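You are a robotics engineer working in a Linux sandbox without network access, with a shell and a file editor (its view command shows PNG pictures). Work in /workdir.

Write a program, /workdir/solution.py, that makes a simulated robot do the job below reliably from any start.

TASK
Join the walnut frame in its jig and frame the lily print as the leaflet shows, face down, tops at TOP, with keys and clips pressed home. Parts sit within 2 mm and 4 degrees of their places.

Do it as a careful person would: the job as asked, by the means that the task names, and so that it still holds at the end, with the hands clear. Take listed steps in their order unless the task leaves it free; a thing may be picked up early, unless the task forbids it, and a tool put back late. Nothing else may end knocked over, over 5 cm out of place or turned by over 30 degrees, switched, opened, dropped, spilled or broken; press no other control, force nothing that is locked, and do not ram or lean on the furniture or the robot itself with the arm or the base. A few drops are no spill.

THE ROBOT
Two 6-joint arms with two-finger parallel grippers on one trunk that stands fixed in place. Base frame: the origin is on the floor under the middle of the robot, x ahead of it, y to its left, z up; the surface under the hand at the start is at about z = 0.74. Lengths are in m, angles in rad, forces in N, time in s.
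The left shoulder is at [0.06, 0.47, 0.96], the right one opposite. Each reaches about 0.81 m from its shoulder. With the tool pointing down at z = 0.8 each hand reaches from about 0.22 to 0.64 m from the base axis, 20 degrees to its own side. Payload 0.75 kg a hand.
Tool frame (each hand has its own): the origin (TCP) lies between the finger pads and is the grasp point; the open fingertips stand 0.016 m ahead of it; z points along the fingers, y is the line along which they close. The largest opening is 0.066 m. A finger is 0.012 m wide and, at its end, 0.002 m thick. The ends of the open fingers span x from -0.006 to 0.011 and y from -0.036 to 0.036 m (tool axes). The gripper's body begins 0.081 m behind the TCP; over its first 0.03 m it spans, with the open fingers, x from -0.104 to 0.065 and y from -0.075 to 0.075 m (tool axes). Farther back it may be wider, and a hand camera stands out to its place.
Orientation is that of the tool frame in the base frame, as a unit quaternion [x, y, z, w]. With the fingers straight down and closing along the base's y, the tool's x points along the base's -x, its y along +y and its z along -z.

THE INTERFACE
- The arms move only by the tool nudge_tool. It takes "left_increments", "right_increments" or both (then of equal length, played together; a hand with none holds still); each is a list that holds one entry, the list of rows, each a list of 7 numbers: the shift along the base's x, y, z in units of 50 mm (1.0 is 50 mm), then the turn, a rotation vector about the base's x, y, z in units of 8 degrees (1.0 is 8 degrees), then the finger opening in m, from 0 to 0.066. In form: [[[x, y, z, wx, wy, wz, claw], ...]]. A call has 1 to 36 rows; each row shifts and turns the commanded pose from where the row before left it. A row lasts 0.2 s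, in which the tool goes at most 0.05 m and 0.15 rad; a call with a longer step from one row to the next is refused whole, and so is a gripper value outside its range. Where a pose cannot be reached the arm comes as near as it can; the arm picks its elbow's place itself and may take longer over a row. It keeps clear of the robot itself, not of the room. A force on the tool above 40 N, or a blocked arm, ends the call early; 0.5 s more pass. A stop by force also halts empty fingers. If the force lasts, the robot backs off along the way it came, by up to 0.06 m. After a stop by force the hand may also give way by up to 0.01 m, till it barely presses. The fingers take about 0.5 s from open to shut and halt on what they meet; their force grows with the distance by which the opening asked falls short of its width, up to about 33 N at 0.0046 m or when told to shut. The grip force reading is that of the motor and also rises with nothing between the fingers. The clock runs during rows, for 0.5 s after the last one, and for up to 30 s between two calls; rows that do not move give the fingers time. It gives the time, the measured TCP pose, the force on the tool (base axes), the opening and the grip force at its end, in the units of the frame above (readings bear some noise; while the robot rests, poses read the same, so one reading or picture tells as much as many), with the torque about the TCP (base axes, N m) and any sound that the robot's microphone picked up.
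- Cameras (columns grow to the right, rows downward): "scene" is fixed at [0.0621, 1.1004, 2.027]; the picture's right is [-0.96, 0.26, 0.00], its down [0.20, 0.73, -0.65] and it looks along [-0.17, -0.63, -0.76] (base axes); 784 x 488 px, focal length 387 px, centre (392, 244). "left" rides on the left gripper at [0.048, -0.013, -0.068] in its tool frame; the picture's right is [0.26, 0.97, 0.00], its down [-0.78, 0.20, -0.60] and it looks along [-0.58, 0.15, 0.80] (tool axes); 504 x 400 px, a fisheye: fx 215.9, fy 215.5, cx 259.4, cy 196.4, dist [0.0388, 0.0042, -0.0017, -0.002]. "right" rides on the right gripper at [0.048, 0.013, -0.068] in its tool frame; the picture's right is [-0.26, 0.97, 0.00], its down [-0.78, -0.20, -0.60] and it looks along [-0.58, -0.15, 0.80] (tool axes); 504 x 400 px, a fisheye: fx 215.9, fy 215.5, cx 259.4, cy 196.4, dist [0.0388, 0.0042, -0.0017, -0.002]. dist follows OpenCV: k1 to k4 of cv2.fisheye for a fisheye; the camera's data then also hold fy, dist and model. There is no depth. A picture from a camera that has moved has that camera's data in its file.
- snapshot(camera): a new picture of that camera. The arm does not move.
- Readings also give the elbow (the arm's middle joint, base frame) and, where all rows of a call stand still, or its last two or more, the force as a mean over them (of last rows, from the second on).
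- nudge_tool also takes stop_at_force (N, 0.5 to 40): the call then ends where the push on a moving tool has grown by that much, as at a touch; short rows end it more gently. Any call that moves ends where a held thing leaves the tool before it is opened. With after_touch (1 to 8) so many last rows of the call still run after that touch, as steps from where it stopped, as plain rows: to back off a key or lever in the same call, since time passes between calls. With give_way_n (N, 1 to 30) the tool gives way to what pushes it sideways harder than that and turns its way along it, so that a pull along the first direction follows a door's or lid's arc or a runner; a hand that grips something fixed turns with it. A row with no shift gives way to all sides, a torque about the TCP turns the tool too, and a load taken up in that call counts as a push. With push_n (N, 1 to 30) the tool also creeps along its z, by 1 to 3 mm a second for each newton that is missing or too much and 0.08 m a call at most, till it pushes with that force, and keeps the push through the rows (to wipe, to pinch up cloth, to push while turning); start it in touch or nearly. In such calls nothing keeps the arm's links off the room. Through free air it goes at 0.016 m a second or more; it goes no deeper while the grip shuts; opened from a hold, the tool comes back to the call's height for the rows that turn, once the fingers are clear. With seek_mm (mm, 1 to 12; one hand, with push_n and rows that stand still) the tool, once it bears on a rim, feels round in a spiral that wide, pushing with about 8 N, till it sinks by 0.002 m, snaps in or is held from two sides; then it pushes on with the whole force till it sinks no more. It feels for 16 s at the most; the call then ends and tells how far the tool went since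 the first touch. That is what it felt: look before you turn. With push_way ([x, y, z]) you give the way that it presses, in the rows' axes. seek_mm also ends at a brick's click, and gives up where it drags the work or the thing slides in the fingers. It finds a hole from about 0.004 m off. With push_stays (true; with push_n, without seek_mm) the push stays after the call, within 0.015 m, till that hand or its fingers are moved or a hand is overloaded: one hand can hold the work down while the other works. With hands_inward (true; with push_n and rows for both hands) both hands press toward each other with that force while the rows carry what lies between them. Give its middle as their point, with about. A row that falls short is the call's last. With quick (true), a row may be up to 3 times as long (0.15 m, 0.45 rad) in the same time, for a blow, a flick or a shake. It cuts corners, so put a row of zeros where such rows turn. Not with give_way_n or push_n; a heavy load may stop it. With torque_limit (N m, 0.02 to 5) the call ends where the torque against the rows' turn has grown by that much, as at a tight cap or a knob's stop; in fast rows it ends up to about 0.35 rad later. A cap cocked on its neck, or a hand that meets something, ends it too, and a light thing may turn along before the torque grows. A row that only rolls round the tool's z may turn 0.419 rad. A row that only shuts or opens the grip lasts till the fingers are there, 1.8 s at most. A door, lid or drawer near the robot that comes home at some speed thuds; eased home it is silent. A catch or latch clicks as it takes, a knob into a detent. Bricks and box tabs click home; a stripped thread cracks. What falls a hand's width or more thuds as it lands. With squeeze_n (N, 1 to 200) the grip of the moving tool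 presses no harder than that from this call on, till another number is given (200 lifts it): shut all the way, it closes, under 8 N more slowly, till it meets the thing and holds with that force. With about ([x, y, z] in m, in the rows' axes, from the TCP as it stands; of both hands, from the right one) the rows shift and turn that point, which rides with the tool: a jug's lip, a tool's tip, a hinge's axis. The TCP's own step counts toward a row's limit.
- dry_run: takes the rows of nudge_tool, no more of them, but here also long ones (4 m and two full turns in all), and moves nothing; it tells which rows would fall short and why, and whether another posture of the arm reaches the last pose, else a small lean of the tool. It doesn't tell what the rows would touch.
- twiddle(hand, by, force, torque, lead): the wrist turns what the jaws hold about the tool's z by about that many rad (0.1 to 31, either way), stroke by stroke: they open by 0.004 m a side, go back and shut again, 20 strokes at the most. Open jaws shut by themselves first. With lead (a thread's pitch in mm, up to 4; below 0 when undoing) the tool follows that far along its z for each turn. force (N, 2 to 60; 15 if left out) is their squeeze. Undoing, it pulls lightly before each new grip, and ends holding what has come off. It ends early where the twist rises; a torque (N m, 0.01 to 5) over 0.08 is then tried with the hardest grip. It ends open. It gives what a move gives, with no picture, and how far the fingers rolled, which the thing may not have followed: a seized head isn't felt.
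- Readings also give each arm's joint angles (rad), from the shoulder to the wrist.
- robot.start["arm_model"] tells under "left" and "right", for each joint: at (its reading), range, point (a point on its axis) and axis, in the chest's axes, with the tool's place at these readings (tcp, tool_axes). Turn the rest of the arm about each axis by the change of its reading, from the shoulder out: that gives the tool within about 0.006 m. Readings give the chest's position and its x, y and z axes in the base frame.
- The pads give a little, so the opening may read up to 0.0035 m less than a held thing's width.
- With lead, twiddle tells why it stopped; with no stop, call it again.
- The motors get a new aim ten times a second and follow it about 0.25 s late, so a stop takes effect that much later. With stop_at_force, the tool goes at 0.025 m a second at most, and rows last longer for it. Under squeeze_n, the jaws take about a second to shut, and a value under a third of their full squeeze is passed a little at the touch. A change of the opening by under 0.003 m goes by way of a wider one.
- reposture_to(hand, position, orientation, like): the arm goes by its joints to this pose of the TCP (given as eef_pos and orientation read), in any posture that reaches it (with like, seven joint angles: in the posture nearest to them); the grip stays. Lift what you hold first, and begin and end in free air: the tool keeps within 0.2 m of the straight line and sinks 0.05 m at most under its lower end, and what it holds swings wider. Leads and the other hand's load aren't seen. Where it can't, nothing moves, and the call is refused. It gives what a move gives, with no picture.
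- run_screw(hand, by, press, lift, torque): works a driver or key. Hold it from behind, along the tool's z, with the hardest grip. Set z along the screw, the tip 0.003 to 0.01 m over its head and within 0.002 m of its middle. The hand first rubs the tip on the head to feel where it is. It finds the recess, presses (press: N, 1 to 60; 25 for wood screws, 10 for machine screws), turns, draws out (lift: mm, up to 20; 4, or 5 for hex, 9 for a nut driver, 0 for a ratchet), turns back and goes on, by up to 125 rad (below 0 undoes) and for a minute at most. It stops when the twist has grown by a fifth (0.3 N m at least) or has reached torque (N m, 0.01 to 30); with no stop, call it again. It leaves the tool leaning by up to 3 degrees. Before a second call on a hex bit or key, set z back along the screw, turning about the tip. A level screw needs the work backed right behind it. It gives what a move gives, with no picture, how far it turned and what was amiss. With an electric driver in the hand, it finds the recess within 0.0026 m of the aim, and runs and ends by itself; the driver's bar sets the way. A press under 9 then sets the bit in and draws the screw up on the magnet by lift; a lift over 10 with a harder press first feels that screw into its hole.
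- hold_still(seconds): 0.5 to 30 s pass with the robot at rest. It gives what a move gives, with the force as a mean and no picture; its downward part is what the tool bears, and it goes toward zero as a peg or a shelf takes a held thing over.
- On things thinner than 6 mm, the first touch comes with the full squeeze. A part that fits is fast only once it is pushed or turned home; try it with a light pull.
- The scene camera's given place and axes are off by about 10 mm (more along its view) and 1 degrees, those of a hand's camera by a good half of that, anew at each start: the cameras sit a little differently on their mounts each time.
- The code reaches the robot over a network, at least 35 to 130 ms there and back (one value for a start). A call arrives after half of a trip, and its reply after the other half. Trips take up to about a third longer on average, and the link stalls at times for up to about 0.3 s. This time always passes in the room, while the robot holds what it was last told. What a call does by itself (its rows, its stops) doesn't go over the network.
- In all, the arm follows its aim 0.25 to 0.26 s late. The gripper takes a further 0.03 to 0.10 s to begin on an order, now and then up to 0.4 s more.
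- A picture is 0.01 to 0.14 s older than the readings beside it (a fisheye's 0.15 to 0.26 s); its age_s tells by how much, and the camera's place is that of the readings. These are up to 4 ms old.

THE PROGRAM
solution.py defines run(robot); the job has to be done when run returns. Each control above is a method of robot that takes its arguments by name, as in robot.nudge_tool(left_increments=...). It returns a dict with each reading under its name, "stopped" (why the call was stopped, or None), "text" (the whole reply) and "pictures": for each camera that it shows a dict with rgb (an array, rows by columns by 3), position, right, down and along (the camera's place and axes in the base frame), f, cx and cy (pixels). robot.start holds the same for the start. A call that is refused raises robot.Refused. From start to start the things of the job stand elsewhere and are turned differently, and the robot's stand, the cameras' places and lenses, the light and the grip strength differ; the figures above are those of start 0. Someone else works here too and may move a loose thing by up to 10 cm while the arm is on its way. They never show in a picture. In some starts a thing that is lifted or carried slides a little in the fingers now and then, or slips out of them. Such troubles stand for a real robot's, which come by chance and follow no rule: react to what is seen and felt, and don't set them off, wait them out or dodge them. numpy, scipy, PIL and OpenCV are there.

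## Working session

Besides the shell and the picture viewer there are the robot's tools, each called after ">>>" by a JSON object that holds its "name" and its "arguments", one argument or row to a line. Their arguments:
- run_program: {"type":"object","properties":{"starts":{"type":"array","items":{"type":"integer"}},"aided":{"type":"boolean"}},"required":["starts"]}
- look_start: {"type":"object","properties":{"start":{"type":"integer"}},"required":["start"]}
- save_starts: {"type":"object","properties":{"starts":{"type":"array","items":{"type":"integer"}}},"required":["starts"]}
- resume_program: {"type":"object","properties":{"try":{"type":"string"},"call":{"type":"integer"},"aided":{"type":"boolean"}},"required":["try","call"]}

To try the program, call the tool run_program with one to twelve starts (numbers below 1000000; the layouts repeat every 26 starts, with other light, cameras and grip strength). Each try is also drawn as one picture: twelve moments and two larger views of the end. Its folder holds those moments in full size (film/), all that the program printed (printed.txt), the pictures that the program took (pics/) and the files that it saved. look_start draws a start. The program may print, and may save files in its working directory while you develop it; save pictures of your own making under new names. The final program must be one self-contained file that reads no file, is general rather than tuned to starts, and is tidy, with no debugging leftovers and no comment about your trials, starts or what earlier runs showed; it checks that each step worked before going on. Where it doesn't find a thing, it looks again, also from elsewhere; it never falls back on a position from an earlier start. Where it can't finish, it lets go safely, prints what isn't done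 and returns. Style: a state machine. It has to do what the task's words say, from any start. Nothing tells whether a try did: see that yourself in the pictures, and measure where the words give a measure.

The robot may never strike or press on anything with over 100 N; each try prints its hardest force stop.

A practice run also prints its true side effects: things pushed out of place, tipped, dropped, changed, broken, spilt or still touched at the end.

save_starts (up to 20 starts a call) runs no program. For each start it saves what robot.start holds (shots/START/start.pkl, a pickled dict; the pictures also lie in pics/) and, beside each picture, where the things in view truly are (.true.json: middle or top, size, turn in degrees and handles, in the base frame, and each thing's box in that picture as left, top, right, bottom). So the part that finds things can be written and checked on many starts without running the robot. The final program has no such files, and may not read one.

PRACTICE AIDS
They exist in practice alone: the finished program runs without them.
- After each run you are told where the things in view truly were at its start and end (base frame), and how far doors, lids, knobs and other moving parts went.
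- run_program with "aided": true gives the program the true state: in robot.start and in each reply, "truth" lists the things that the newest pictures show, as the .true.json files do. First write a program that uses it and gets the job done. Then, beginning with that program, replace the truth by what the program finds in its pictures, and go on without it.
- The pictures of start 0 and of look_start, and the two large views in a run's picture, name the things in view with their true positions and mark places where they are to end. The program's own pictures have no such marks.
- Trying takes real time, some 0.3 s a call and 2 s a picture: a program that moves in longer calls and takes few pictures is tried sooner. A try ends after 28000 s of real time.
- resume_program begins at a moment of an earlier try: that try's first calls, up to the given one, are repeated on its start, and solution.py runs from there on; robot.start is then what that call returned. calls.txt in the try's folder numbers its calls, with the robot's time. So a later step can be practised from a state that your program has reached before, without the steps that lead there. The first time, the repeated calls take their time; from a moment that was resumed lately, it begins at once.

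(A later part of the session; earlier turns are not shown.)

```bash
cd /workdir && cat src/d_arm.py src/e_plan.py
```

```text
# -------------------------------------------------------------------- arms

class Setback(Exception):
    """A step did not work out; it may be tried again."""


class Arm:
    """One arm and its camera. Poses are true ones, joint angles are as the motors read them."""

    GIVE = np.array([14, 2.8, 2.1, 8, 6, 20]) * 1e-3         # rad by which a joint yields to 1 N m
    FRICTION = np.array([2, 6, 3, 2.5, 3, 2.5]) * 1e-3       # rad by which a joint trails its aim
    BINDING = np.array([0, 1.25, 1.5, 0, 0, 0]) * 1e-3       # and so much more per N m
    ROW_TIME, ROW_SHIFT, ROW_TURN = 0.2, 0.048, 8.3

    def __init__(self, robot, hand):
        self.robot, self.hand = robot, hand
        self.model = Kinematics(hand, robot.start)
        self.side = -self.model.side
        self.offsets, self.flex, self.base = np.zeros(6), np.zeros(6), pose()
        self.cast = np.zeros(3, np.float32)
        self.take(robot.start)
        self.opening = WIDE_OPEN
        picture = robot.start["pictures"][hand]
        self.lens = Lens(picture)
        self.mount = inv(self.model.forward(self.joints)) @ pose(picture["position"],
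                                                                 tool_axes(picture["along"], picture["down"]))
        self.aim = self.model.forward(self.at_ease(self.joints))

    def take(self, reply):
        self.reply = reply
        self.width = reply[self.hand + "_grip_width"]
        self.force = np.array(reply.get(self.hand + "_mean force", reply[self.hand + "_contact_force"]))
        # The tool's position reads more finely than the joints do.
        coarse = np.delete(reply[self.hand + "_joint angles"], 2)
        missing = reply[self.hand + "_eef_pos"] - self.model.forward(coarse)[:3, 3]
        J = self.model.jacobian(coarse)[:3]
        self.joints = coarse + J.T @ np.linalg.solve(J @ J.T + 0.002 * np.eye(3), missing)

    @property
    def tool(self):
        return self.tool_at(self.joints)

    def tool_at(self, joints):
        return self.base @ self.model.forward(joints + self.offsets + self.flex * self.model.loads(joints))

    def joints_for(self, T):
        """Joint angles for a tool pose; None where the arm cannot work in it."""
        true = self.model.inverse(inv(self.base) @ T)
        if true is None:
            return None
        q = true - self.offsets
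        q = q - self.flex * self.model.loads(q)
        within = (q > self.model.limits[:, 0] + 0.05) & (q < self.model.limits[:, 1] - 0.05)
        return q if within.all() and q[2] > 0.42 and q[4] > 0.3 else None

    def strain(self, T):
        """How awkward a pose is: 0 in the middle of the arm's range, 1 near its end."""
        q = self.joints_for(T)
        if q is None:
            return np.inf
        room = np.minimum(q - self.model.limits[:, 0], self.model.limits[:, 1] - q).min()
        return max((1.05 - q[2]) / 0.45, (0.8 - q[4]) / 0.35, (0.5 - room) / 0.32, 0) ** 2

    def at_ease(self, joints):
        """The aim at which the joints rest at these angles without straining against friction."""
        return joints - self.GIVE * self.model.loads(joints)

    def friction(self, joints):
        return self.FRICTION + self.BINDING * np.abs(self.model.loads(joints))

    def play(self, aims, **options):
        """Sends the tool's aim through these poses, a row or more for each."""
        rows = []
        for aim in aims:
            distance, degrees = gap(self.aim, aim)
            count = int(max(distance / self.ROW_SHIFT, degrees / self.ROW_TURN)) + 1
            step = difference(aim, self.aim) / count / np.repeat([0.05, np.radians(8)], 3)
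            rows += [step.tolist() + [float(self.opening)]] * count
            self.aim = aim
        for first in range(0, len(rows), 36):
            self.take(self.robot.nudge_tool(**{self.hand + "_increments": [rows[first:first + 36]]}, **options))
            cut_short = self.reply["stopped"] or "stopped in row" in self.reply["text"] or "out of reach" in self.reply["text"]
            if cut_short or "push_n" in options:
                self.aim = self.model.forward(self.at_ease(self.joints))
            if cut_short and not options:
                raise Setback("the %s arm was stopped on its way" % self.hand)

    def reset_aim(self):
        """In free air: tells the arm its aim outright, after calls that have moved it by themselves."""
        self.aim = self.model.forward(self.at_ease(self.joints))
        self.take(self.robot.reposture_to(hand=self.hand, position=self.aim[:3, 3].tolist(),
                                          orientation=Rotation.from_matrix(self.aim[:3, :3]).as_quat().tolist(),
                                          like=np.insert(self.joints, 2, 0).tolist()))

    def follow(self, path, speed):
        """Runs along a dense list of joint angles, leading each joint by what its friction takes."""
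        path = np.array(path)
        poses = [self.model.forward(q) for q in path]
        steps = np.array([gap(a, b) for a, b in zip(poses, poses[1:])])
        turns = np.maximum(np.radians(steps[:, 1]), 0.7 * np.abs(np.diff(path, axis=0)).max(axis=1))
        clock = np.r_[0, np.cumsum(np.maximum(steps[:, 0] / speed, turns / min(0.65, 6 * speed)) + 1e-9)]
        count = int(clock[-1] / self.ROW_TIME) + 3
        pace = np.minimum(np.minimum(np.arange(count) + 1, (count - np.arange(count) - 0.5) * 0.8), 2)
        times = np.cumsum(pace) / pace.sum() * clock[-1]
        lead, last, aims = np.zeros(6), path[0], []
        for q in np.array([np.interp(times, clock, joint) for joint in path.T]).T:
            lead, last = np.clip(lead + (q - last) / 0.002, -1, 1), q
            aims.append(self.model.forward(self.at_ease(q) + lead * self.friction(q)))
        self.play(aims + [aims[-1], self.model.forward(self.at_ease(path[-1]))])

    def straight(self, poses):
        """Joint angles along straight lines through the poses; None where the arm cannot follow."""
        path = [self.joints_for(poses[0])]
        for A, B in zip(poses, poses[1:]):
            distance, degrees = gap(A, B)
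            count = int(max(distance / 0.01, degrees / 4)) + 1
            path += [self.joints_for(between(A, B, (n + 1) / count)) for n in range(count)]
        path = path[1:] if path[0] is None else path
        if any(q is None for q in path) or np.abs(np.diff(path, axis=0)).max(initial=0) > 0.6:
            return None
        return path

    def line(self, *poses, speed=0.06):
        path = self.straight([self.tool, *poses])
        if path is None:
            raise Setback("the %s arm cannot reach that far" % self.hand)
        self.follow([self.joints] + path, speed)

    def lead(self, goal):
        """What has to be added to the aim for the joints to get to the goal despite their friction."""
        return self.friction(goal) * np.clip((goal - self.joints) / 0.0015, -1, 1)

    def settle(self, T, across=0.7 * MM, up=1.5 * MM, point=TIP):
        """Works a point of the tool onto its place at pose T, in small corrections."""
        goal, trim = self.joints_for(T), np.zeros(3)
        for attempt in range(7):
            error = apply(T, point) - apply(self.tool, point)
            if goal is None or max(norm(error[:2]) / across, abs(error[2]) / up) < 1 + 0.1 * attempt:
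                break
            trim = np.clip(trim + 0.4 * error, -3 * MM, 3 * MM)
            ease = self.at_ease(goal)
            self.play([shifted(self.model.forward(q), trim) for q in (ease + 0.85 * self.lead(goal), ease)])

    def push(self, T, force, way=-Z, stride=4 * MM):
        """Advances along a way to pose T against a resistance of up to about a force; gives the distance left."""
        strain = 0
        for _ in range(25):
            left = (T - self.tool)[:3, 3] @ way
            wished = max(left - stride, 0)
            goal = self.joints_for(shifted(T, -wished * way))
            if goal is None or left < 0.7 * MM or strain >= force:
                break
            levers = way @ self.model.jacobian(goal)[:3]
            aim = self.model.forward(self.at_ease(goal) + self.lead(goal) + strain * self.GIVE * levers)
            self.play([between(self.aim, aim, 0.7), aim])
            strain = max(strain + ((T - self.tool)[:3, 3] @ way - wished) / (self.GIVE @ levers ** 2), 0)
        return left

    def drag(self, by):
        """Shifts the tool against a resistance, each step making up for what the last one fell short."""
        start, count = self.tool[:3, 3], int(norm(by) / 0.02) + 1
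        for share in [*np.arange(1, count + 1) / count, 1]:
            step = start + share * by - self.tool[:3, 3]
            self.play([shifted(self.aim, step * n / 4) for n in (1, 2, 3, 4)])

    def set_opening(self, opening, **options):
        rows = int(abs(opening - self.width) / 0.03) + 1
        self.opening = opening
        self.play([self.aim] * rows, **options)

    def look(self):
        return View(self.robot.snapshot(camera=self.hand)["pictures"][self.hand]["rgb"], self)


class Calibration:
    """Finds by how much an arm's readings are off, from sightings of slabs that lie flat on the bench."""

    SPREAD = np.r_[[0.03] * 3, [0.07] * 3,                     # joint offsets
                   1e-6, 0.0015, 0.002, 0.008, 0.008, 1e-6,    # bending under the links' weight
                   0.005, 0.005, 0.003, 0.006, 0.006, 1e-6]    # pose of the shoulder

    def __init__(self, arm, views):
        self.arm = arm
        self.mount, certainty = fit_mount(views, arm.mount)
        arm.mount = self.mount
        self.prior = block_diag(np.diag(1 / self.SPREAD ** 2), certainty)
        self.values = np.zeros(24)
        self.sightings, self.places = [], []

    def add(self, view, fit, place):
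        """Notes a fit of slab number `place`, or of a new slab if that is None, and returns its number."""
        if place is None:
            place = len(self.places)
            self.places.append(flat(*fit.pose[:2, 3], TABLE, heading(fit.pose)))
        shake = self.twists(np.eye(3), view.camera[:3, 3], fit.pose[:3, 3]) * spread(0.5, 0.5, 0.1, 0.1)
        self.sightings.append((view.joints, inv(view.camera) @ fit.pose, place,
                               np.linalg.inv(2 * fit.covariance + shake @ shake.T)))
        return place

    @staticmethod
    def twists(axes, origin, point):
        """How a pose at the point moves with shifts along, and turns about, axes through the origin."""
        return np.block([[axes, np.cross(axes.T, point - origin).T], [np.zeros_like(axes), axes]])

    def motion(self, joints, point):
        """How a pose that rides with the camera moves with each calibration value."""
        arm, loads = self.arm, self.arm.model.loads(joints)
        tool, origins, axes = arm.model.frames(joints + arm.offsets + arm.flex * loads)
        by_joint = np.vstack([np.cross(axes, point - origins).T, axes.T])
        return np.hstack([by_joint, by_joint * loads, self.twists(np.eye(3), arm.model.shoulder, point),
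                          self.twists(tool[:3, :3], (tool @ arm.mount)[:3, 3], point)])

    def solve(self):
        arm, size = self.arm, 24 + 3 * len(self.places)
        for robust in (1e4, 200, 30, 30):
            H, g = np.eye(size), np.zeros(size)
            H[:24, :24], g[:24] = self.prior, self.prior @ self.values
            self.misfits = []
            for joints, seen, place, information in self.sightings:
                tool = arm.tool_at(joints)
                slab = tool @ arm.mount @ seen
                error = difference(slab, self.places[place])
                J = np.zeros((6, size))
                J[:, :24] = self.motion(joints, slab[:3, 3])
                J[[0, 1, 5], 24 + 3 * place + np.arange(3)] = -1
                self.misfits.append(error @ information @ error)
                weighted = J.T @ information / (1 + self.misfits[-1] / robust)
                H, g = H + weighted @ J, g + weighted @ error
                # The fingertips lie within some millimetres of where they are read.
                J = self.motion(joints, tool[:3, 3])[:3, :18]
                weighted = J.T / (0.004 ** 2 * len(self.sightings))
                H[:18, :18] += weighted @ J
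                g[:18] += weighted @ (tool - arm.model.forward(joints))[:3, 3]
            step = -np.linalg.solve(H, g)
            self.values += step[:24]
            self.places = [nudged(T, np.r_[by[:2], 0, 0, 0, by[2]]) for T, by in zip(self.places, step[24:].reshape(-1, 3))]
            arm.offsets, arm.flex = self.values[:6].copy(), self.values[6:12].copy()
            arm.base = nudged(pose(arm.model.shoulder), self.values[12:18]) @ pose(-arm.model.shoulder)
            arm.mount = nudged(self.mount, self.values[18:])


# ---------------------------------------------------------------- planning

DOWN = np.diag([-1.0, 1.0, -1.0])


def separation(a, A, b, B, limit):
    """About how far two shapes at poses A and B are apart, up to a limit."""
    if norm(apply(A, a.middle) - apply(B, b.middle)) > a.radius + b.radius + limit:
        return limit
    T = inv(B) @ A
    corners = apply(T, a.vertices)
    if (corners.min(axis=0) > b.high + limit).any() or (corners.max(axis=0) < b.low - limit).any():
        return limit
    return min(b.distance(apply(T, a.skin), limit), a.distance(apply(inv(T), b.skin), limit))


def clearance(T, opening, obstacles, load=None, limit=0.02):
    """The room that a hand at pose T, with its load, has to the bench and the obstacles."""
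    parts = [(FINGERS[side], T @ pose(Y * side * opening / 2), 0) for side in (1, -1)] + [(PALM, T, 6 * MM)]
    if load:
        parts.append((load.shape, T @ load.pose, 0))
    room = limit
    for shape, at, margin in parts:
        room = min(room, apply(at, shape.vertices)[:, 2].min() - TABLE - margin)
        for other in obstacles:
            if room < 0:
                return room
            room = min(room, separation(shape, at, other.shape, other.pose, room + margin) - margin)
    return room


def viewpoint(arm, target, distance, lean, swing=0, roll=0):
    """The tool pose that shows the target just beside the fingertips.

    The tool leans away from the shoulder, is swung about the target and rolled about itself (degrees)."""
    out = target - arm.model.shoulder
    R = turn(Z, np.degrees(np.arctan2(out[1], out[0])) + swing) @ turn(Y, -lean) @ DOWN @ turn(Z, roll)
    return pose(target - R @ (arm.mount[:3, 3] + distance * unit((-0.2, 0, 1))), R)


def raised(arm, T, height):
    """Joint angles for the pose lifted to a height, drawn toward the shoulder as far as need be."""
    inward = unit((arm.model.shoulder - T[:3, 3]) * (1, 1, 0))
    for share, back in product((1, 0.6), (0, 0.03, 0.06, 0.1, 0.15)):
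        q = arm.joints_for(shifted(T, Z * share * max(height - T[2, 3], 0) + back * inward))
        if q is not None:
            return q
    return arm.joints


def routes(arm, goal):
    """Lists of joint angles to pass through on the way to the goal, the simplest first."""
    start = arm.tool
    top = max(start[2, 3], goal[2, 3])
    yield []
    for lift in (0, 0.04, 0.09, 0.15, 0.22):
        yield [raised(arm, T, top + lift) for T in (start, goal)]
    chance = np.random.default_rng(0)
    for _ in range(60):
        height = chance.uniform(top, max(top, TABLE + 0.4))
        ends = [raised(arm, shifted(T, -T[:3, 2] * chance.uniform(0, 0.1) - X * chance.uniform(0, 0.05)), height)
                for T in (start, goal)]
        middle = np.mean(ends, axis=0) + chance.normal((0, -0.3, 0.3, 0, 0, 0), (0.2, 0.15, 0.15, 0.2, 0.15, 0))
        if arm.joints_for(arm.tool_at(middle)) is not None:
            yield [ends[0], middle, ends[1]]


def route(arm, goal, obstacles, load=None):
    """A dense, rounded path of joint angles to the goal that keeps clear of the obstacles."""
    end, start = arm.joints_for(goal), arm.tool
    if end is None:
        return None
    opening = max(arm.opening, arm.width)
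    ends = [(T, clearance(T, opening, obstacles, load)) for T in (start, goal)]

    def free(q):
        T = arm.tool_at(q)
        needed = min([0.016] + [room + 0.25 * gap(T, at)[0] for at, room in ends]) - 2 * MM
        forearm = np.linspace(*arm.model.frames(q)[1][2:4], 12)
        return (clearance(T, opening, obstacles, load, max(needed, 0) + MM) >= needed
                and all(other.shape.distance(apply(inv(other.pose), forearm), 0.05) > 0.045 for other in obstacles))

    for stops in routes(arm, goal):
        stops = [arm.joints, *stops, end]
        path = np.vstack([np.linspace(a, b, int(norm((b - a) * (0.55, 0.55, 0.3, 0.25, 0.25, 0.1)) / 0.008) + 2)
                          for a, b in zip(stops, stops[1:])])
        for _ in range(8):
            path[1:-1] = (path[:-2] + path[1:-1] + path[2:]) / 3
        if all(free(q) for first in (4, 0, 2, 6) for q in path[first:-1:8]):
            return path
    return None


Grasp = namedtuple("Grasp", "tool width cost")                         # the tool's pose in the part's frame
Move = namedtuple("Move", "cost arm grasp approach opening target")    # approach: that pose before the fingers shut


def pinches(closing, width, tilts, tip, straight=-Z, cost=0):
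    """Grasps that close along one of a part's axes; tip gives the fingertips' place (mm) for the tool's axes."""
    turns = [turn(closing, tilt) @ tool_axes(straight, sign * closing) for sign in (1, -1) for tilt in tilts]
    return [Grasp(pose(np.multiply(tip(R), MM) - R @ TIP, R), width * MM, cost) for R in turns]


def tip_above(height, x=0.0):
    """Puts the fingertips' lowest corner at a height."""
    return lambda R: (x, 0, height + 4.85 * abs(R[2, 0]))


FITTING_GRASPS = {
    **{shape: pinches(Z, 2 * shape.high[2] / MM, range(-50, 51, 10), lambda R: (-62, 0, 0), X) for shape in SHEETS},
    RAIL: pinches(Y, 34, range(-42, 43, 6), tip_above(7.8)),
    KEY: pinches(X, 18, range(-36, 37, 6), tip_above(-2.3)) + pinches(Y, 12, range(-18, 19, 6), tip_above(-2.3), cost=1),
    CLIP: pinches(Y, 7.4, range(-30, 31, 6), tip_above(4, 0.8)) + pinches(X, 13.1, range(-54, 55, 6), tip_above(3.2, 0.8)),
}
TURNING_GRASPS = {
    RAIL: FITTING_GRASPS[RAIL],
    KEY: (pinches(X, 18, range(0, 360, 9), lambda R: -R[:, 2])
          + pinches(Z, 16, range(0, 360, 9), lambda R: R[:, 2], straight=X)),
    CLIP: FITTING_GRASPS[CLIP] + pinches(X, 30.7, range(90, 271, 9), lambda R: (8.45, 0, 1) + 3 * R[:, 2]),
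}


def backed(T, distance):
    return shifted(T, -distance * T[:3, 2])


def effort(arm, T):
    """How awkward it is to work at a pose: infinite out of reach."""
    return arm.strain(T) + (angle(T[:3, 2], -Z) / 40) ** 2 if T[2, 2] < -0.45 else np.inf


def pickups(arms, part, grasps, obstacles):
    """The ways to take hold of a part, as moves that lack a target.

    Where reach is short the fingers meet the part askew, and it aligns itself as they shut."""
    for arm, grasp in product(arms, grasps):
        approaches = [(turned_about(grasp.tool, apply(grasp.tool, TIP), turn(grasp.tool[:3, 0], skew)), grasp.cost + (skew / 6) ** 2)
                      for skew in ((0, 4, -4, 8, -8, 11, -11, 14, -14) if part.shape in SHEETS else (0,))]
        cost, approach = min(((effort(arm, part.pose @ at) + extra, at) for at, extra in approaches
                              if part.pose[2, :3] @ at[:3, 2] < -0.45
                              and arm.strain(shifted(part.pose @ at, 0.04 * Z)) < 1.7),
                             key=lambda pair: pair[0], default=(np.inf, pose()))
        T = part.pose @ approach
        if cost < np.inf and arm.straight([backed(T, 0.035), T, shifted(T, 0.04 * Z)]):
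            room, opening = -1, 0
            for play in np.array([16, 12] if part.shape in SHEETS else [8, 5, 3, 2]) * MM:
                if room < play:
                    here = min(clearance(backed(T, back), grasp.width + 2 * play, obstacles, limit=play) for back in (0, 0.015))
                    room, opening = max((room, opening), (round(here, 4), grasp.width + 2 * play))
            room = min(room, clearance(T, grasp.width, obstacles, limit=8 * MM)) if room > 0 else room
            if room > 0.3 * MM:
                yield Move(cost + 2 * MM / room, arm, grasp, approach, opening, None)


def moves(pickups, targets, obstacles):
    """The ways to bring a part to one of the targets, the easiest first."""
    options = [move._replace(cost=move.cost + target.cost + 1.5 * effort(move.arm, target.pose @ move.grasp.tool), target=target)
               for move in pickups for target in targets]
    for move in sorted((move for move in options if move.cost < np.inf), key=lambda move: move.cost):
        T = move.target.pose @ move.grasp.tool
        if (clearance(T, move.grasp.width + 6 * MM, obstacles, limit=MM) > 0.3 * MM
                and move.arm.straight([shifted(T, 0.05 * Z), T, backed(T, 0.03)])):
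            yield move
```

```bash
cd /workdir && cat src/f_find.py src/g_bench.py
```

```text
# ---------------------------------------------------------- finding things

def refit(shape, guess, views, freedom, hiders=(), good=0.5, nudges=None, **options):
    """A fit that is begun anew from beside the guess for as long as it is not good."""
    if nudges is None:
        nudges = [(x, y, 0, 0, 0, 0) for x, y in arc(0, 0, 5 * MM, range(0, 360, 60)) + arc(0, 0, 10 * MM, range(15, 360, 45))]
    best = None
    for by in np.vstack([np.zeros(6), nudges]):
        fit = Fit(shape, nudged(guess, by), views, freedom, (7, 5, 4, 3, 2, 1.5, 1.5), hiders, shape.tint, **options)
        best = fit if best is None or fit.score > best.score + 0.02 else best
        if best.score > good:
            break
    return best


def patches(view, tint, level, least=25):
    """The patches of a tint that cover some mm2 at a height, as (place, mask)."""
    mask = (view.tint(tint) * view.clear > 0.5).astype(np.uint8)
    cores = cv2.morphologyEx(mask, cv2.MORPH_OPEN, np.ones((3, 3), np.uint8))
    count, labels = cv2.connectedComponents(grown(cores, 2).astype(np.uint8))
    found = []
    for label in range(1, count):
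        patch = (labels == label) & (mask > 0)
        place = view.on_level(view.lens.grid[patch].mean(axis=0), level)
        area = patch.sum() * (norm(place - view.camera[:3, 3]) / view.lens.focal[0] / MM) ** 2
        if least < area < 2000:
            found.append((place, patch))
    return found


def crossing(eyes, rays, guess):
    """The point nearest to some rays; the guess settles what they leave open."""
    across = [np.eye(3) - np.outer(ray, ray) for ray in rays] + [0.003 * np.eye(3)]
    return np.linalg.solve(sum(across), sum(A @ point for A, point in zip(across, [*eyes, guess])))


def all_turns(directions=160, rolls=24):
    heights = (np.arange(directions) + 0.5) / directions * 2 - 1
    return Rotation.from_euler("ZYZ", [(2.39996 * n, np.arccos(height), (roll + n * 0.38) * 2 * np.pi / rolls)
                                       for n, height in enumerate(heights) for roll in range(rolls)]).as_matrix()


TURNS = all_turns()


def likeness(shape, turns, view, patch, middle, cell=1.5 * MM, size=32):
    """How well the shape's silhouette, in each of some orientations, matches a patch."""
    sight = tool_axes(middle - view.camera[:3, 3], view.camera[:3, 1])[:, :2]
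    centre = view.camera[:3, 3] + view.rays(view.lens.grid[patch].mean(axis=0)) * norm(middle - view.camera[:3, 3])
    steps = (np.arange(size) + 0.5 - size / 2) * cell
    grid = np.stack(np.meshgrid(steps, steps, indexing="ij"), axis=-1).reshape(-1, 2)
    seen = sample(patch.astype(np.float32), view.pixels(centre + grid @ sight.T))
    spots = shape.surface.astype(np.float32) @ (turns.transpose(0, 2, 1) @ sight / cell).astype(np.float32)
    spots -= spots.mean(axis=1, keepdims=True)
    for _ in range(2):
        cells = np.clip(spots + size / 2, 0, size - 1).astype(np.int16)
        drawn = np.zeros((len(turns), size * size), np.float32)
        np.put_along_axis(drawn, cells[..., 0] * size + cells[..., 1], 1, axis=1)
        area = drawn.sum(axis=1)
        spots -= (drawn @ grid / cell / area[:, None])[:, None].astype(np.float32)
    shared = drawn @ seen
    return shared / (area + seen.sum() - shared)


def find_small_part(shape, views, near, hiders=()):
    """Fits of a key or clip that lies in any orientation near a point, the best first."""
    sights = []
    for view in views:
        off = [(angle(place - view.camera[:3, 3], near - view.camera[:3, 3]), patch)
               for place, patch in patches(view, shape.tint, near[2])]
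        degrees, patch = min(off, key=lambda pair: pair[0], default=(90, None))
        if np.radians(degrees) * norm(near - view.camera[:3, 3]) < 0.02:
            sights.append((view, patch))
    if len(sights) < min(2, len(views)):
        return []
    views = [view for view, _ in sights]
    middle = crossing([view.camera[:3, 3] for view in views],
                      [view.rays(view.lens.grid[patch].mean(axis=0)) for view, patch in sights], near)
    merits = np.concatenate([sum(likeness(shape, turns, view, patch, middle) for view, patch in sights)
                             for turns in np.array_split(TURNS, 16)])
    fits = []
    for _ in range(12):
        R = TURNS[merits.argmax()]
        merits[np.einsum("nij,ij->n", TURNS, R) > 1 + 2 * np.cos(np.radians(30))] = 0
        fit = Fit(shape, pose(middle - R @ shape.surface.mean(axis=0), R), views, spread(4, 4, 15, 15),
                  (4, 4, 3, 2, 2, 1.5, 1.5), hiders, shape.tint)
        fit.likeness = np.mean([likeness(shape, fit.pose[None, :3, :3], view, patch, middle) for view, patch in sights])
        fits.append(fit)
    return sorted(fits, key=lambda fit: -fit.score - fit.likeness)


def fit_rail(guess, views, hiders=()):
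    """A rail's fit; it may lie either way round, and lean to either side."""
    starts = [guess @ pose(RAIL.middle, turn(Z, spin) @ turn(X, roll)) @ pose(-RAIL.middle)
              for spin in (0, 180) for roll in (0, -18, 18)]
    fits = [Fit(RAIL, T, views, spread(10, 10, 10, 5), (6, 4, 3, 2), hiders, RAIL.tint, slack=MM) for T in starts]
    fits = [Fit(RAIL, fit.pose, views, spread(10, 10, 10, 5), (3, 2, 1.5, 1.5), hiders, RAIL.tint, slack=MM)
            for fit in sorted(fits, key=lambda fit: -fit.score)[:3]]
    return max(fits, key=lambda fit: fit.score)


def find_rails(views, middle, taken):
    """The rails that lie on the bench around a point, apart from where the taken bodies are."""
    chart = Chart([*middle[:2], TABLE + 0.024], 0.42, 0.004)
    walnut = np.maximum(chart.lay(views, RAIL.tint), 0) * ~chart.under(taken)

    def pattern(x, y):
        out = np.maximum(np.abs(x) - 0.095, np.abs(y) - 0.017)
        inside, around = out <= 0, np.abs(out - 0.009) < 0.005
        return inside / inside.sum() - 0.6 * around / around.sum()

    fits = [fit_rail(T @ pose(-RAIL.middle), views)
            for merit, T in chart.search(walnut, pattern, 0.115, np.arange(-90, 90, 3), 7, (0.12, 0.028)) if merit > 0.15]
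    rails = []
    for fit in sorted(fits, key=lambda fit: -fit.score):
        rail = Body(RAIL, fit.pose)
        if fit.score > 0.45 and all(separation(*rail, *other, MM) > -4 * MM for other in rails):
            rails.append(rail)
    return rails


def find_jig(view, middle):
    """The jig's fit in one view; the camera's colour cast is taken from it."""
    chart = Chart([*middle[:2], TABLE + 0.016], 0.5, 0.007)
    around = chart.points[25:-25, 25:-25].reshape(-1, 3)
    view.set_cast(np.median(sample(view.logs, view.pixels(around[view.sees(around)])), axis=0) + (0.125, 0, 0))
    fits = []
    for _, T in chart.search(chart.lay([view], "wood"), rim_pattern(0.27, 0.27, 0.03, 0.02), 0.23,
                             np.arange(-45, 45, 5), 3, 0.08):
        T = shifted(T, -0.016 * Z)
        view.set_cast(view.colour(JIG, T))
        fits.append(refit(JIG, align_slab(view, JIG, T), [view], spread(20, 20, 5, 5), good=0.62))
    fit = max(fits, key=lambda fit: fit.score * min(fit.count / 300, 1))
    view.set_cast(view.colour(JIG, fit.pose))
    return fit


def top_side(views, jig):
    """The jig's pose turned so that its -x side is the one with the red word TOP."""
    label = np.array(list(product(np.arange(-130, -112), np.arange(-25, 26), [17.4]))) * MM

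    def redness(T):
        points = apply(T, label)
        logs = np.vstack([sample(view.logs, view.pixels(points[view.sees(points, [(JIG, T)])])) for view in views])
        return np.percentile(logs @ (1, -1.7, 0.7), 80)

    return max((jig @ flat(0, 0, 0, degrees) for degrees in (0, 90, 180, 270)), key=redness)


def bench_edge(views, jig):
    """The x at which the bench ends between the jig and the robot."""
    chart = Chart(jig[:3, 3], 0.36, 0.003)
    rows = chart.points[:, 0, 0] < jig[0, 3] - 0.15
    strip = chart.lay(views, "bench")[rows][:, np.abs(chart.points[0, :, 1] - jig[1, 3]) < 0.15]
    return chart.points[np.cumsum(strip.mean(axis=1) - 0.1).argmin(), 0, 0]


def find_board(shape, views, middle, taken, hiders=()):
    """The fit of a pale board around a point; hiders are given in the board's frame."""
    chart = Chart([*middle[:2], TABLE + 0.011], 0.42, 0.007)
    wood = np.where(chart.under(taken), -0.5, chart.lay(views, "wood"))
    found = chart.search(wood, rim_pattern(*(shape.high - shape.low)[:2], 0.03, 0.02), 0.23, np.arange(-45, 45, 5), 2, 0.03)
    return max((refit(shape, T, views, spread(20, 5, 2, 5), [(other, T @ at) for other, at in hiders])
                for T in (shifted(T, -0.011 * Z) for _, T in found)), key=lambda fit: fit.score)


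def find_spots(shape, views, allowed):
    """Rough places of the keys or clips that the views show, the surest first."""
    level = TABLE + 0.02
    sights = [(view, place) for view in views for place, _ in patches(view, shape.tint, level, 50) if allowed(place)]
    eyes = np.array([view.camera[:3, 3] for view, _ in sights]).reshape(-1, 3)
    rays = unit(np.array([place for _, place in sights]).reshape(-1, 3) - eyes)
    unused, spots = np.ones(len(sights), bool), []
    points = np.array([eye + ray * (TABLE + height - eye[2]) / ray[2]
                       for eye, ray in zip(eyes, rays) for height in np.arange(0.005, 0.055, 0.005)])
    while unused.any():
        misses = np.linalg.norm(np.cross(points[:, None] - eyes, rays), axis=2)
        votes = np.maximum(1 - (misses / 0.012) ** 2, 0) * unused
        best = votes.sum(axis=1).argmax()
        agreeing = votes[best] > 0
        if agreeing.sum() >= 2:
            spots.append(crossing(eyes[agreeing], rays[agreeing], points[best]))
        unused &= ~agreeing
    return spots


# --------------------------------------------------------------- the bench

def around(shape, T):
    return [Body(shape, flat(0, 0, 0, -90 * quarter) @ T) for quarter in range(4)]


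# Where the parts belong, in the jig's frame. Key n joins rails n and n + 1; clip n sits in rail n.
RAIL_SEATS = around(RAIL, flat(-90.5 * MM, 0, 16 * MM, -90))
KEY_SEATS = around(KEY, flat(-91.5 * MM, 91.5 * MM, 32 * MM, 45))
SHEET_SEATS = [Body(shape, pose(Z * height * MM)) for shape, height in ((PANE, 32), (PRINT, 34.5), (BACK, 37.8))]
CLIP_SEATS = around(CLIP, flat(-94 * MM, 0, 40 * MM))
RACKED = [(seat.shape, pose((slot * MM, 0, 90.5 * MM), turn(Y, 90))) for seat, slot in zip(SHEET_SEATS, SLOTS)]

TRUNK = Shape([block(-200, 175, -650, 650, 600, 885), block(-60, 40, -50, 50, 885, 1500),
               block(-60, 170, 380, 560, 885, 1000), block(-60, 170, -560, -380, 885, 1000)], 60)
UNEXPLORED = Shape([block(200, 900, -700, 700, 0, 185)], 60)
LEAFLET_ZONE = Shape([block(225, 600, -270, 270, 0, 280)], 40)
WALL = Shape([block(-300, 600, -900, -605, 0, 800)], 60)
HAND = Shape([block(-106, 67, -77, 77, -260, 17)], 20)
FLOOR = Shape([block(-900, 0, -900, 900, -740, -739)], 900)

Target = namedtuple("Target", "pose seat local cost")    # local: the pose in the frame of the seat, or of the jig


class Bench:
    """What is known about the things on the bench, and the looking that keeps it up to date."""

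    def __init__(self, robot):
        self.arms = self.left, self.right = [Arm(robot, hand) for hand in HANDS]
        self.first_views = {arm: [View(robot.start["pictures"][arm.hand]["rgb"], arm)] for arm in self.arms}
        self.fixtures = [Body(TRUNK, pose())]
        self.unexplored = [Body(UNEXPLORED, pose(Z * TABLE))]
        self.jig = self.home = self.edge = None
        self.boards, self.loose, self.fitted, self.sockets = {}, [], {}, {}
        self.loads = dict.fromkeys(self.arms)

    def frame(self, but=()):
        """The parts that are fitted so far."""
        return [Body(seat.shape, self.jig.pose @ at) for seat, at in self.fitted.items() if seat not in but]

    def things(self, but=None):
        jig = [self.jig, *self.frame()] if self.jig else []
        return [body for body in jig + [*self.boards.values(), *self.loose, *self.fixtures, *self.unexplored]
                if body is not but]

    def other(self, arm):
        return self.left if arm is self.right else self.right

    # Getting about

    def travel(self, arm, T):
        other = self.other(arm)
        hand = [Body(HAND, other.tool)]
        if self.loads[other]:
            hand.append(Body(self.loads[other].shape, other.tool @ self.loads[other].pose))
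        path = route(arm, T, self.things() + hand, self.loads[arm])
        if path is not None:
            arm.follow(path, 0.15 if self.loads[arm] else 0.22)
        return path is not None

    def park(self, arm):
        T = pose((0.3, 0.44 * arm.side, TABLE + 0.27), DOWN)
        if gap(arm.tool, T)[0] > 0.06 and not self.travel(arm, T):
            raise Setback("the %s arm finds no way back" % arm.hand)

    def go(self, arm, T):
        self.park(self.other(arm))
        arm.reset_aim()
        if not self.travel(arm, T):
            raise Setback("the %s arm finds no way" % arm.hand)

    def view(self, arm, target, distance, lean, swing=0, roll=0, but=None):
        """A picture of a point from about the wished viewpoint; None if the hand finds no place there."""
        self.park(self.other(arm))
        obstacles = self.things()
        screens = [body for body in self.things(but) if body.shape in (PRINT, BACK) and norm(body.middle - target) > 0.1]
        options = sorted(product((0, 1, 2, 4), (0, 1, -1, 2, -2, 3), (0, -1, 1, -2, 2)), key=norm)
        for farther, steeper, aside in options:
            T = viewpoint(arm, target, distance + 0.015 * farther, lean + 8 * steeper, swing + 12 * aside, roll)
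            eye = apply(T, arm.mount[:3, 3])
            if (arm.strain(T) < 1.3 and clearance(T, arm.opening, obstacles, self.loads[arm]) > 0.012
                    and not (but and any(shape.hides(apply(inv(at), eye), apply(inv(at), [target])) for shape, at in screens))
                    and self.travel(arm, T)):
                return arm.look()
        return None

    def views(self, arm, target, wishes, but=None):
        views = [view for view in (self.view(arm, target, *wish, but=but) for wish in wishes) if view]
        if not views:
            raise Setback("the %s hand cannot get a look" % arm.hand)
        return views

    # Getting to know the place

    def calibrate(self, arm):
        """Finds the jig, and uses it as a gauge for the arm and its camera."""
        self.park(arm)
        self.first_views[arm].append(arm.look())
        middle, calibration, views = np.array([0.5, 0, TABLE]), None, []
        for swing, roll in ((0, -35), (0, 35), (20, 0), (-20, -70)):
            view = self.views(arm, middle, [(0.4, 25, swing * arm.side, roll * arm.side)])[0]
            calibration = calibration or Calibration(arm, self.first_views[arm] + [view])
            view.locate()
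            fit = find_jig(view, middle)
            if fit.score > 0.55:
                break
        else:
            raise Setback("the jig is not to be seen")
        calibration.add(view, fit, None)
        calibration.solve()
        jig = calibration.places[0]
        self.unexplored = [Body(Shape([block(-250, 250, -600, 150, 0, 55), block(-50, 250, 190, 600, 0, 185)], 60), jig),
                           Body(LEAFLET_ZONE, jig)]
        for wish in ((0.3, 35, 35, 80), (0.22, 30, 0, 110), (0.2, 55), (0.18, 30), (0.22, 30, 0, -110),
                     (0.3, 35, -35, -80), (0.36, 35)):
            view = self.view(arm, jig[:3, 3], *wish)
            if view:
                fit = max((refit(JIG, T, [view], spread(20, 20, 5, 5)) for T in (jig, align_slab(view, JIG, jig))),
                          key=lambda fit: fit.score)
                if fit.score > 0.5:
                    calibration.add(view, fit, 0)
                    calibration.solve()
                    jig = calibration.places[0]
                    views.append(view)
        if len(views) < 4:
            raise Setback("the jig was not seen well enough")
        for view in views:
            view.locate()
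        jig = top_side(views, jig)
        if self.jig:
            arm.base = self.jig.pose @ inv(jig) @ arm.base
        else:
            self.jig, self.home, self.edge = Body(JIG, jig), jig, bench_edge(views, jig)
            self.fixtures += [Body(zone, pose(jig[:3, 3])) for zone in (LEAFLET_ZONE, WALL)]

    def off_limits(self):
        return [self.jig, Body(FLOOR, pose(X * (self.edge + 0.005))), *self.fixtures]

    def replace(self, shape, found):
        self.loose = [body for body in self.loose if body.shape is not shape] + found

    def survey_rails(self):
        x, y = self.home[:2, 3]
        views = [self.view(self.right, np.array([x, y - aside, TABLE]), *wish) for aside, *wish in
                 ((0.24, 0.36, 15, -20), (0.43, 0.36, 15), (0.44, 0.28, 10, 0, 90), (0.24, 0.28, 15, 0, 100))]
        views, middle = [view for view in views if view], np.array([x, y - 0.3])
        tray = find_board(TRAY, views, middle, self.off_limits())
        if tray.score > 0.45:
            self.boards[TRAY] = Body(TRAY, tray.pose)
        self.replace(RAIL, find_rails(views, middle, self.off_limits()))

    def survey_rest(self):
        x, y = self.home[:2, 3]
        views = [self.view(self.left, np.array([x + ahead, y + aside, TABLE]), *wish) for ahead, aside, *wish in
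                 ((0.04, 0.31, 0.34, 15, 0, 90), (-0.12, 0.22, 0.3, 10, 20), (-0.12, 0.4, 0.3, 10, 10),
                  (-0.1, 0.31, 0.24, 35, 20), (0.04, 0.31, 0.34, 15, 0, -90))]
        views = [view for view in views if view]
        board = find_board(BOARD, views, np.array([x, y + 0.3]), self.off_limits(), RACKED[1:])
        if board.score < 0.45:
            raise Setback("the sheet board is not to be seen")
        self.boards[BOARD] = Body(BOARD, board.pose)
        for shape, at in RACKED:
            self.replace(shape, [Body(shape, board.pose @ at)])
        for shape in (KEY, CLIP):
            spots = find_spots(shape, views, lambda p: self.edge < p[0] < x + 0.22 and abs(p[1] - y) < 0.6)
            self.replace(shape, [Body(shape, pose(spot - shape.middle)) for spot in spots[:4]])

    # Looking closely

    def study(self, arm, part):
        """Measures a loose part's pose with the camera of the arm that is to take it."""
        if part.shape is RAIL:
            fit = fit_rail(part.pose, self.views(arm, part.middle, [(0.2, 20, -20, 20), (0.19, 15, 30, 40)], part))
            found = fit.score > 0.45
        elif part.shape in SHEETS:
            return self.track_board(self.views(arm, self.boards[BOARD].middle, [(0.3, 20, 0, 60)]))
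        else:
            views = self.views(arm, part.middle, [(0.115, 35, -25), (0.115, 35, 55), (0.115, 18, 15)], part)
            fits = find_small_part(part.shape, views, part.middle)
            fit, found = fits[0] if fits else None, bool(fits) and fits[0].score > 0.35
        if not found:
            self.loose.remove(part)
            raise Setback("a part is not where it was")
        part.pose = fit.pose

    def track_board(self, views):
        """Measures the sheet board's pose; the sheets in its slots go with it."""
        board, sheets = self.boards[BOARD], [body for body in self.loose if body.shape in SHEETS]
        fit = refit(BOARD, levelled(board.pose, TABLE), views, spread(10, 1, 0.1, 3),
                    [body for body in sheets if body.shape is not PANE])
        if fit.score < 0.35:
            raise Setback("the sheet board is not where it was")
        for body in sheets + [board]:
            body.pose = fit.pose @ inv(board.pose) @ body.pose

    def hiders(self, view):
        load = self.loads[view.arm]
        return [Body(load.shape, view.tool @ load.pose)] if load and load.shape is not PANE else []

    def track_socket(self, view, seat):
        """Measures where the hole for a key or clip is."""
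        fit = refit(SOCKETS[seat.shape], self.place_of(seat), [view], spread(3, 1e-3, 1e-3, 0.2), self.hiders(view),
                    good=0.6, nudges=[(x, y, 0, 0, 0, 0) for x, y in arc(0, 0, 2.5 * MM, range(0, 360, 60))])
        if fit.score > 0.3:
            self.sockets[seat] = inv(self.jig.pose) @ fit.pose

    def track_jig(self, views):
        """Measures the jig's pose, as the camera that took the views sees it from there."""
        hiders = self.frame(SHEET_SEATS[:1]) + [body for view in views for body in self.hiders(view)]
        fit = refit(JIG, levelled(self.jig.pose, TABLE), views, spread(10, 0.1, 1e-3, 4), hiders)
        if fit.score < 0.35:
            raise Setback("the jig is not where it was")
        self.jig.pose = fit.pose

    def track_rails(self, views, seats):
        """Measures where rails lie in the jig; gives the worst of the scores."""
        scores = []
        for seat in seats:
            fit = Fit(RAIL, self.jig.pose @ seat.pose, views, spread(3, 1e-3, 1e-3, 1), (4, 3, 2, 1.5, 1.5),
                      [self.jig, *self.frame([seat, SHEET_SEATS[0]]), *self.hiders(views[-1])], RAIL.tint)
            self.fitted[seat] = inv(self.jig.pose) @ fit.pose
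            scores.append(fit.score)
        return min(scores)

    def track_load(self, arm, view):
        """Measures how a part sits in the fingers."""
        load = self.loads[arm]
        freedom = np.r_[5 * MM, 0.5 * MM, 3 * MM, np.radians([4, 12, 2])]
        slides = [np.r_[view.tool[:3, :3] @ (x, 0, z) * MM, view.tool[:3, :3] @ (roll, pitch, 0)]
                  for x, z in ((0, 0), (0, 4), (-4, 0), (4, 2), (0, 9), (-8, 2), (8, 2))
                  for roll, pitch in ((0, 0), (0, -0.15), (0, 0.15), (-0.15, 0), (0.15, 0))][1:]
        fit = refit(load.shape, view.tool @ load.pose, [view], freedom, good=0.8, nudges=slides, axes=view.tool)
        if fit.score < 0.3:
            raise Setback("a part is not in the fingers as it should be")
        load.pose = inv(view.tool) @ fit.pose

    def place_of(self, seat):
        """A seat's pose on the bench; keys, clips and sheets go by the rails that hold them."""
        if seat in self.sockets:
            return self.jig.pose @ self.sockets[seat]
        if seat in KEY_SEATS:
            rails = [RAIL_SEATS[(KEY_SEATS.index(seat) + n) % 4] for n in (0, 1)]
        else:
            rails = [RAIL_SEATS[CLIP_SEATS.index(seat)]] if seat in CLIP_SEATS else RAIL_SEATS * (seat in SHEET_SEATS)
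        offsets = [difference(self.fitted[rail] @ inv(rail.pose) @ seat.pose, seat.pose) for rail in rails]
        return self.jig.pose @ nudged(seat.pose, np.mean(offsets or [np.zeros(6)], axis=0))
```

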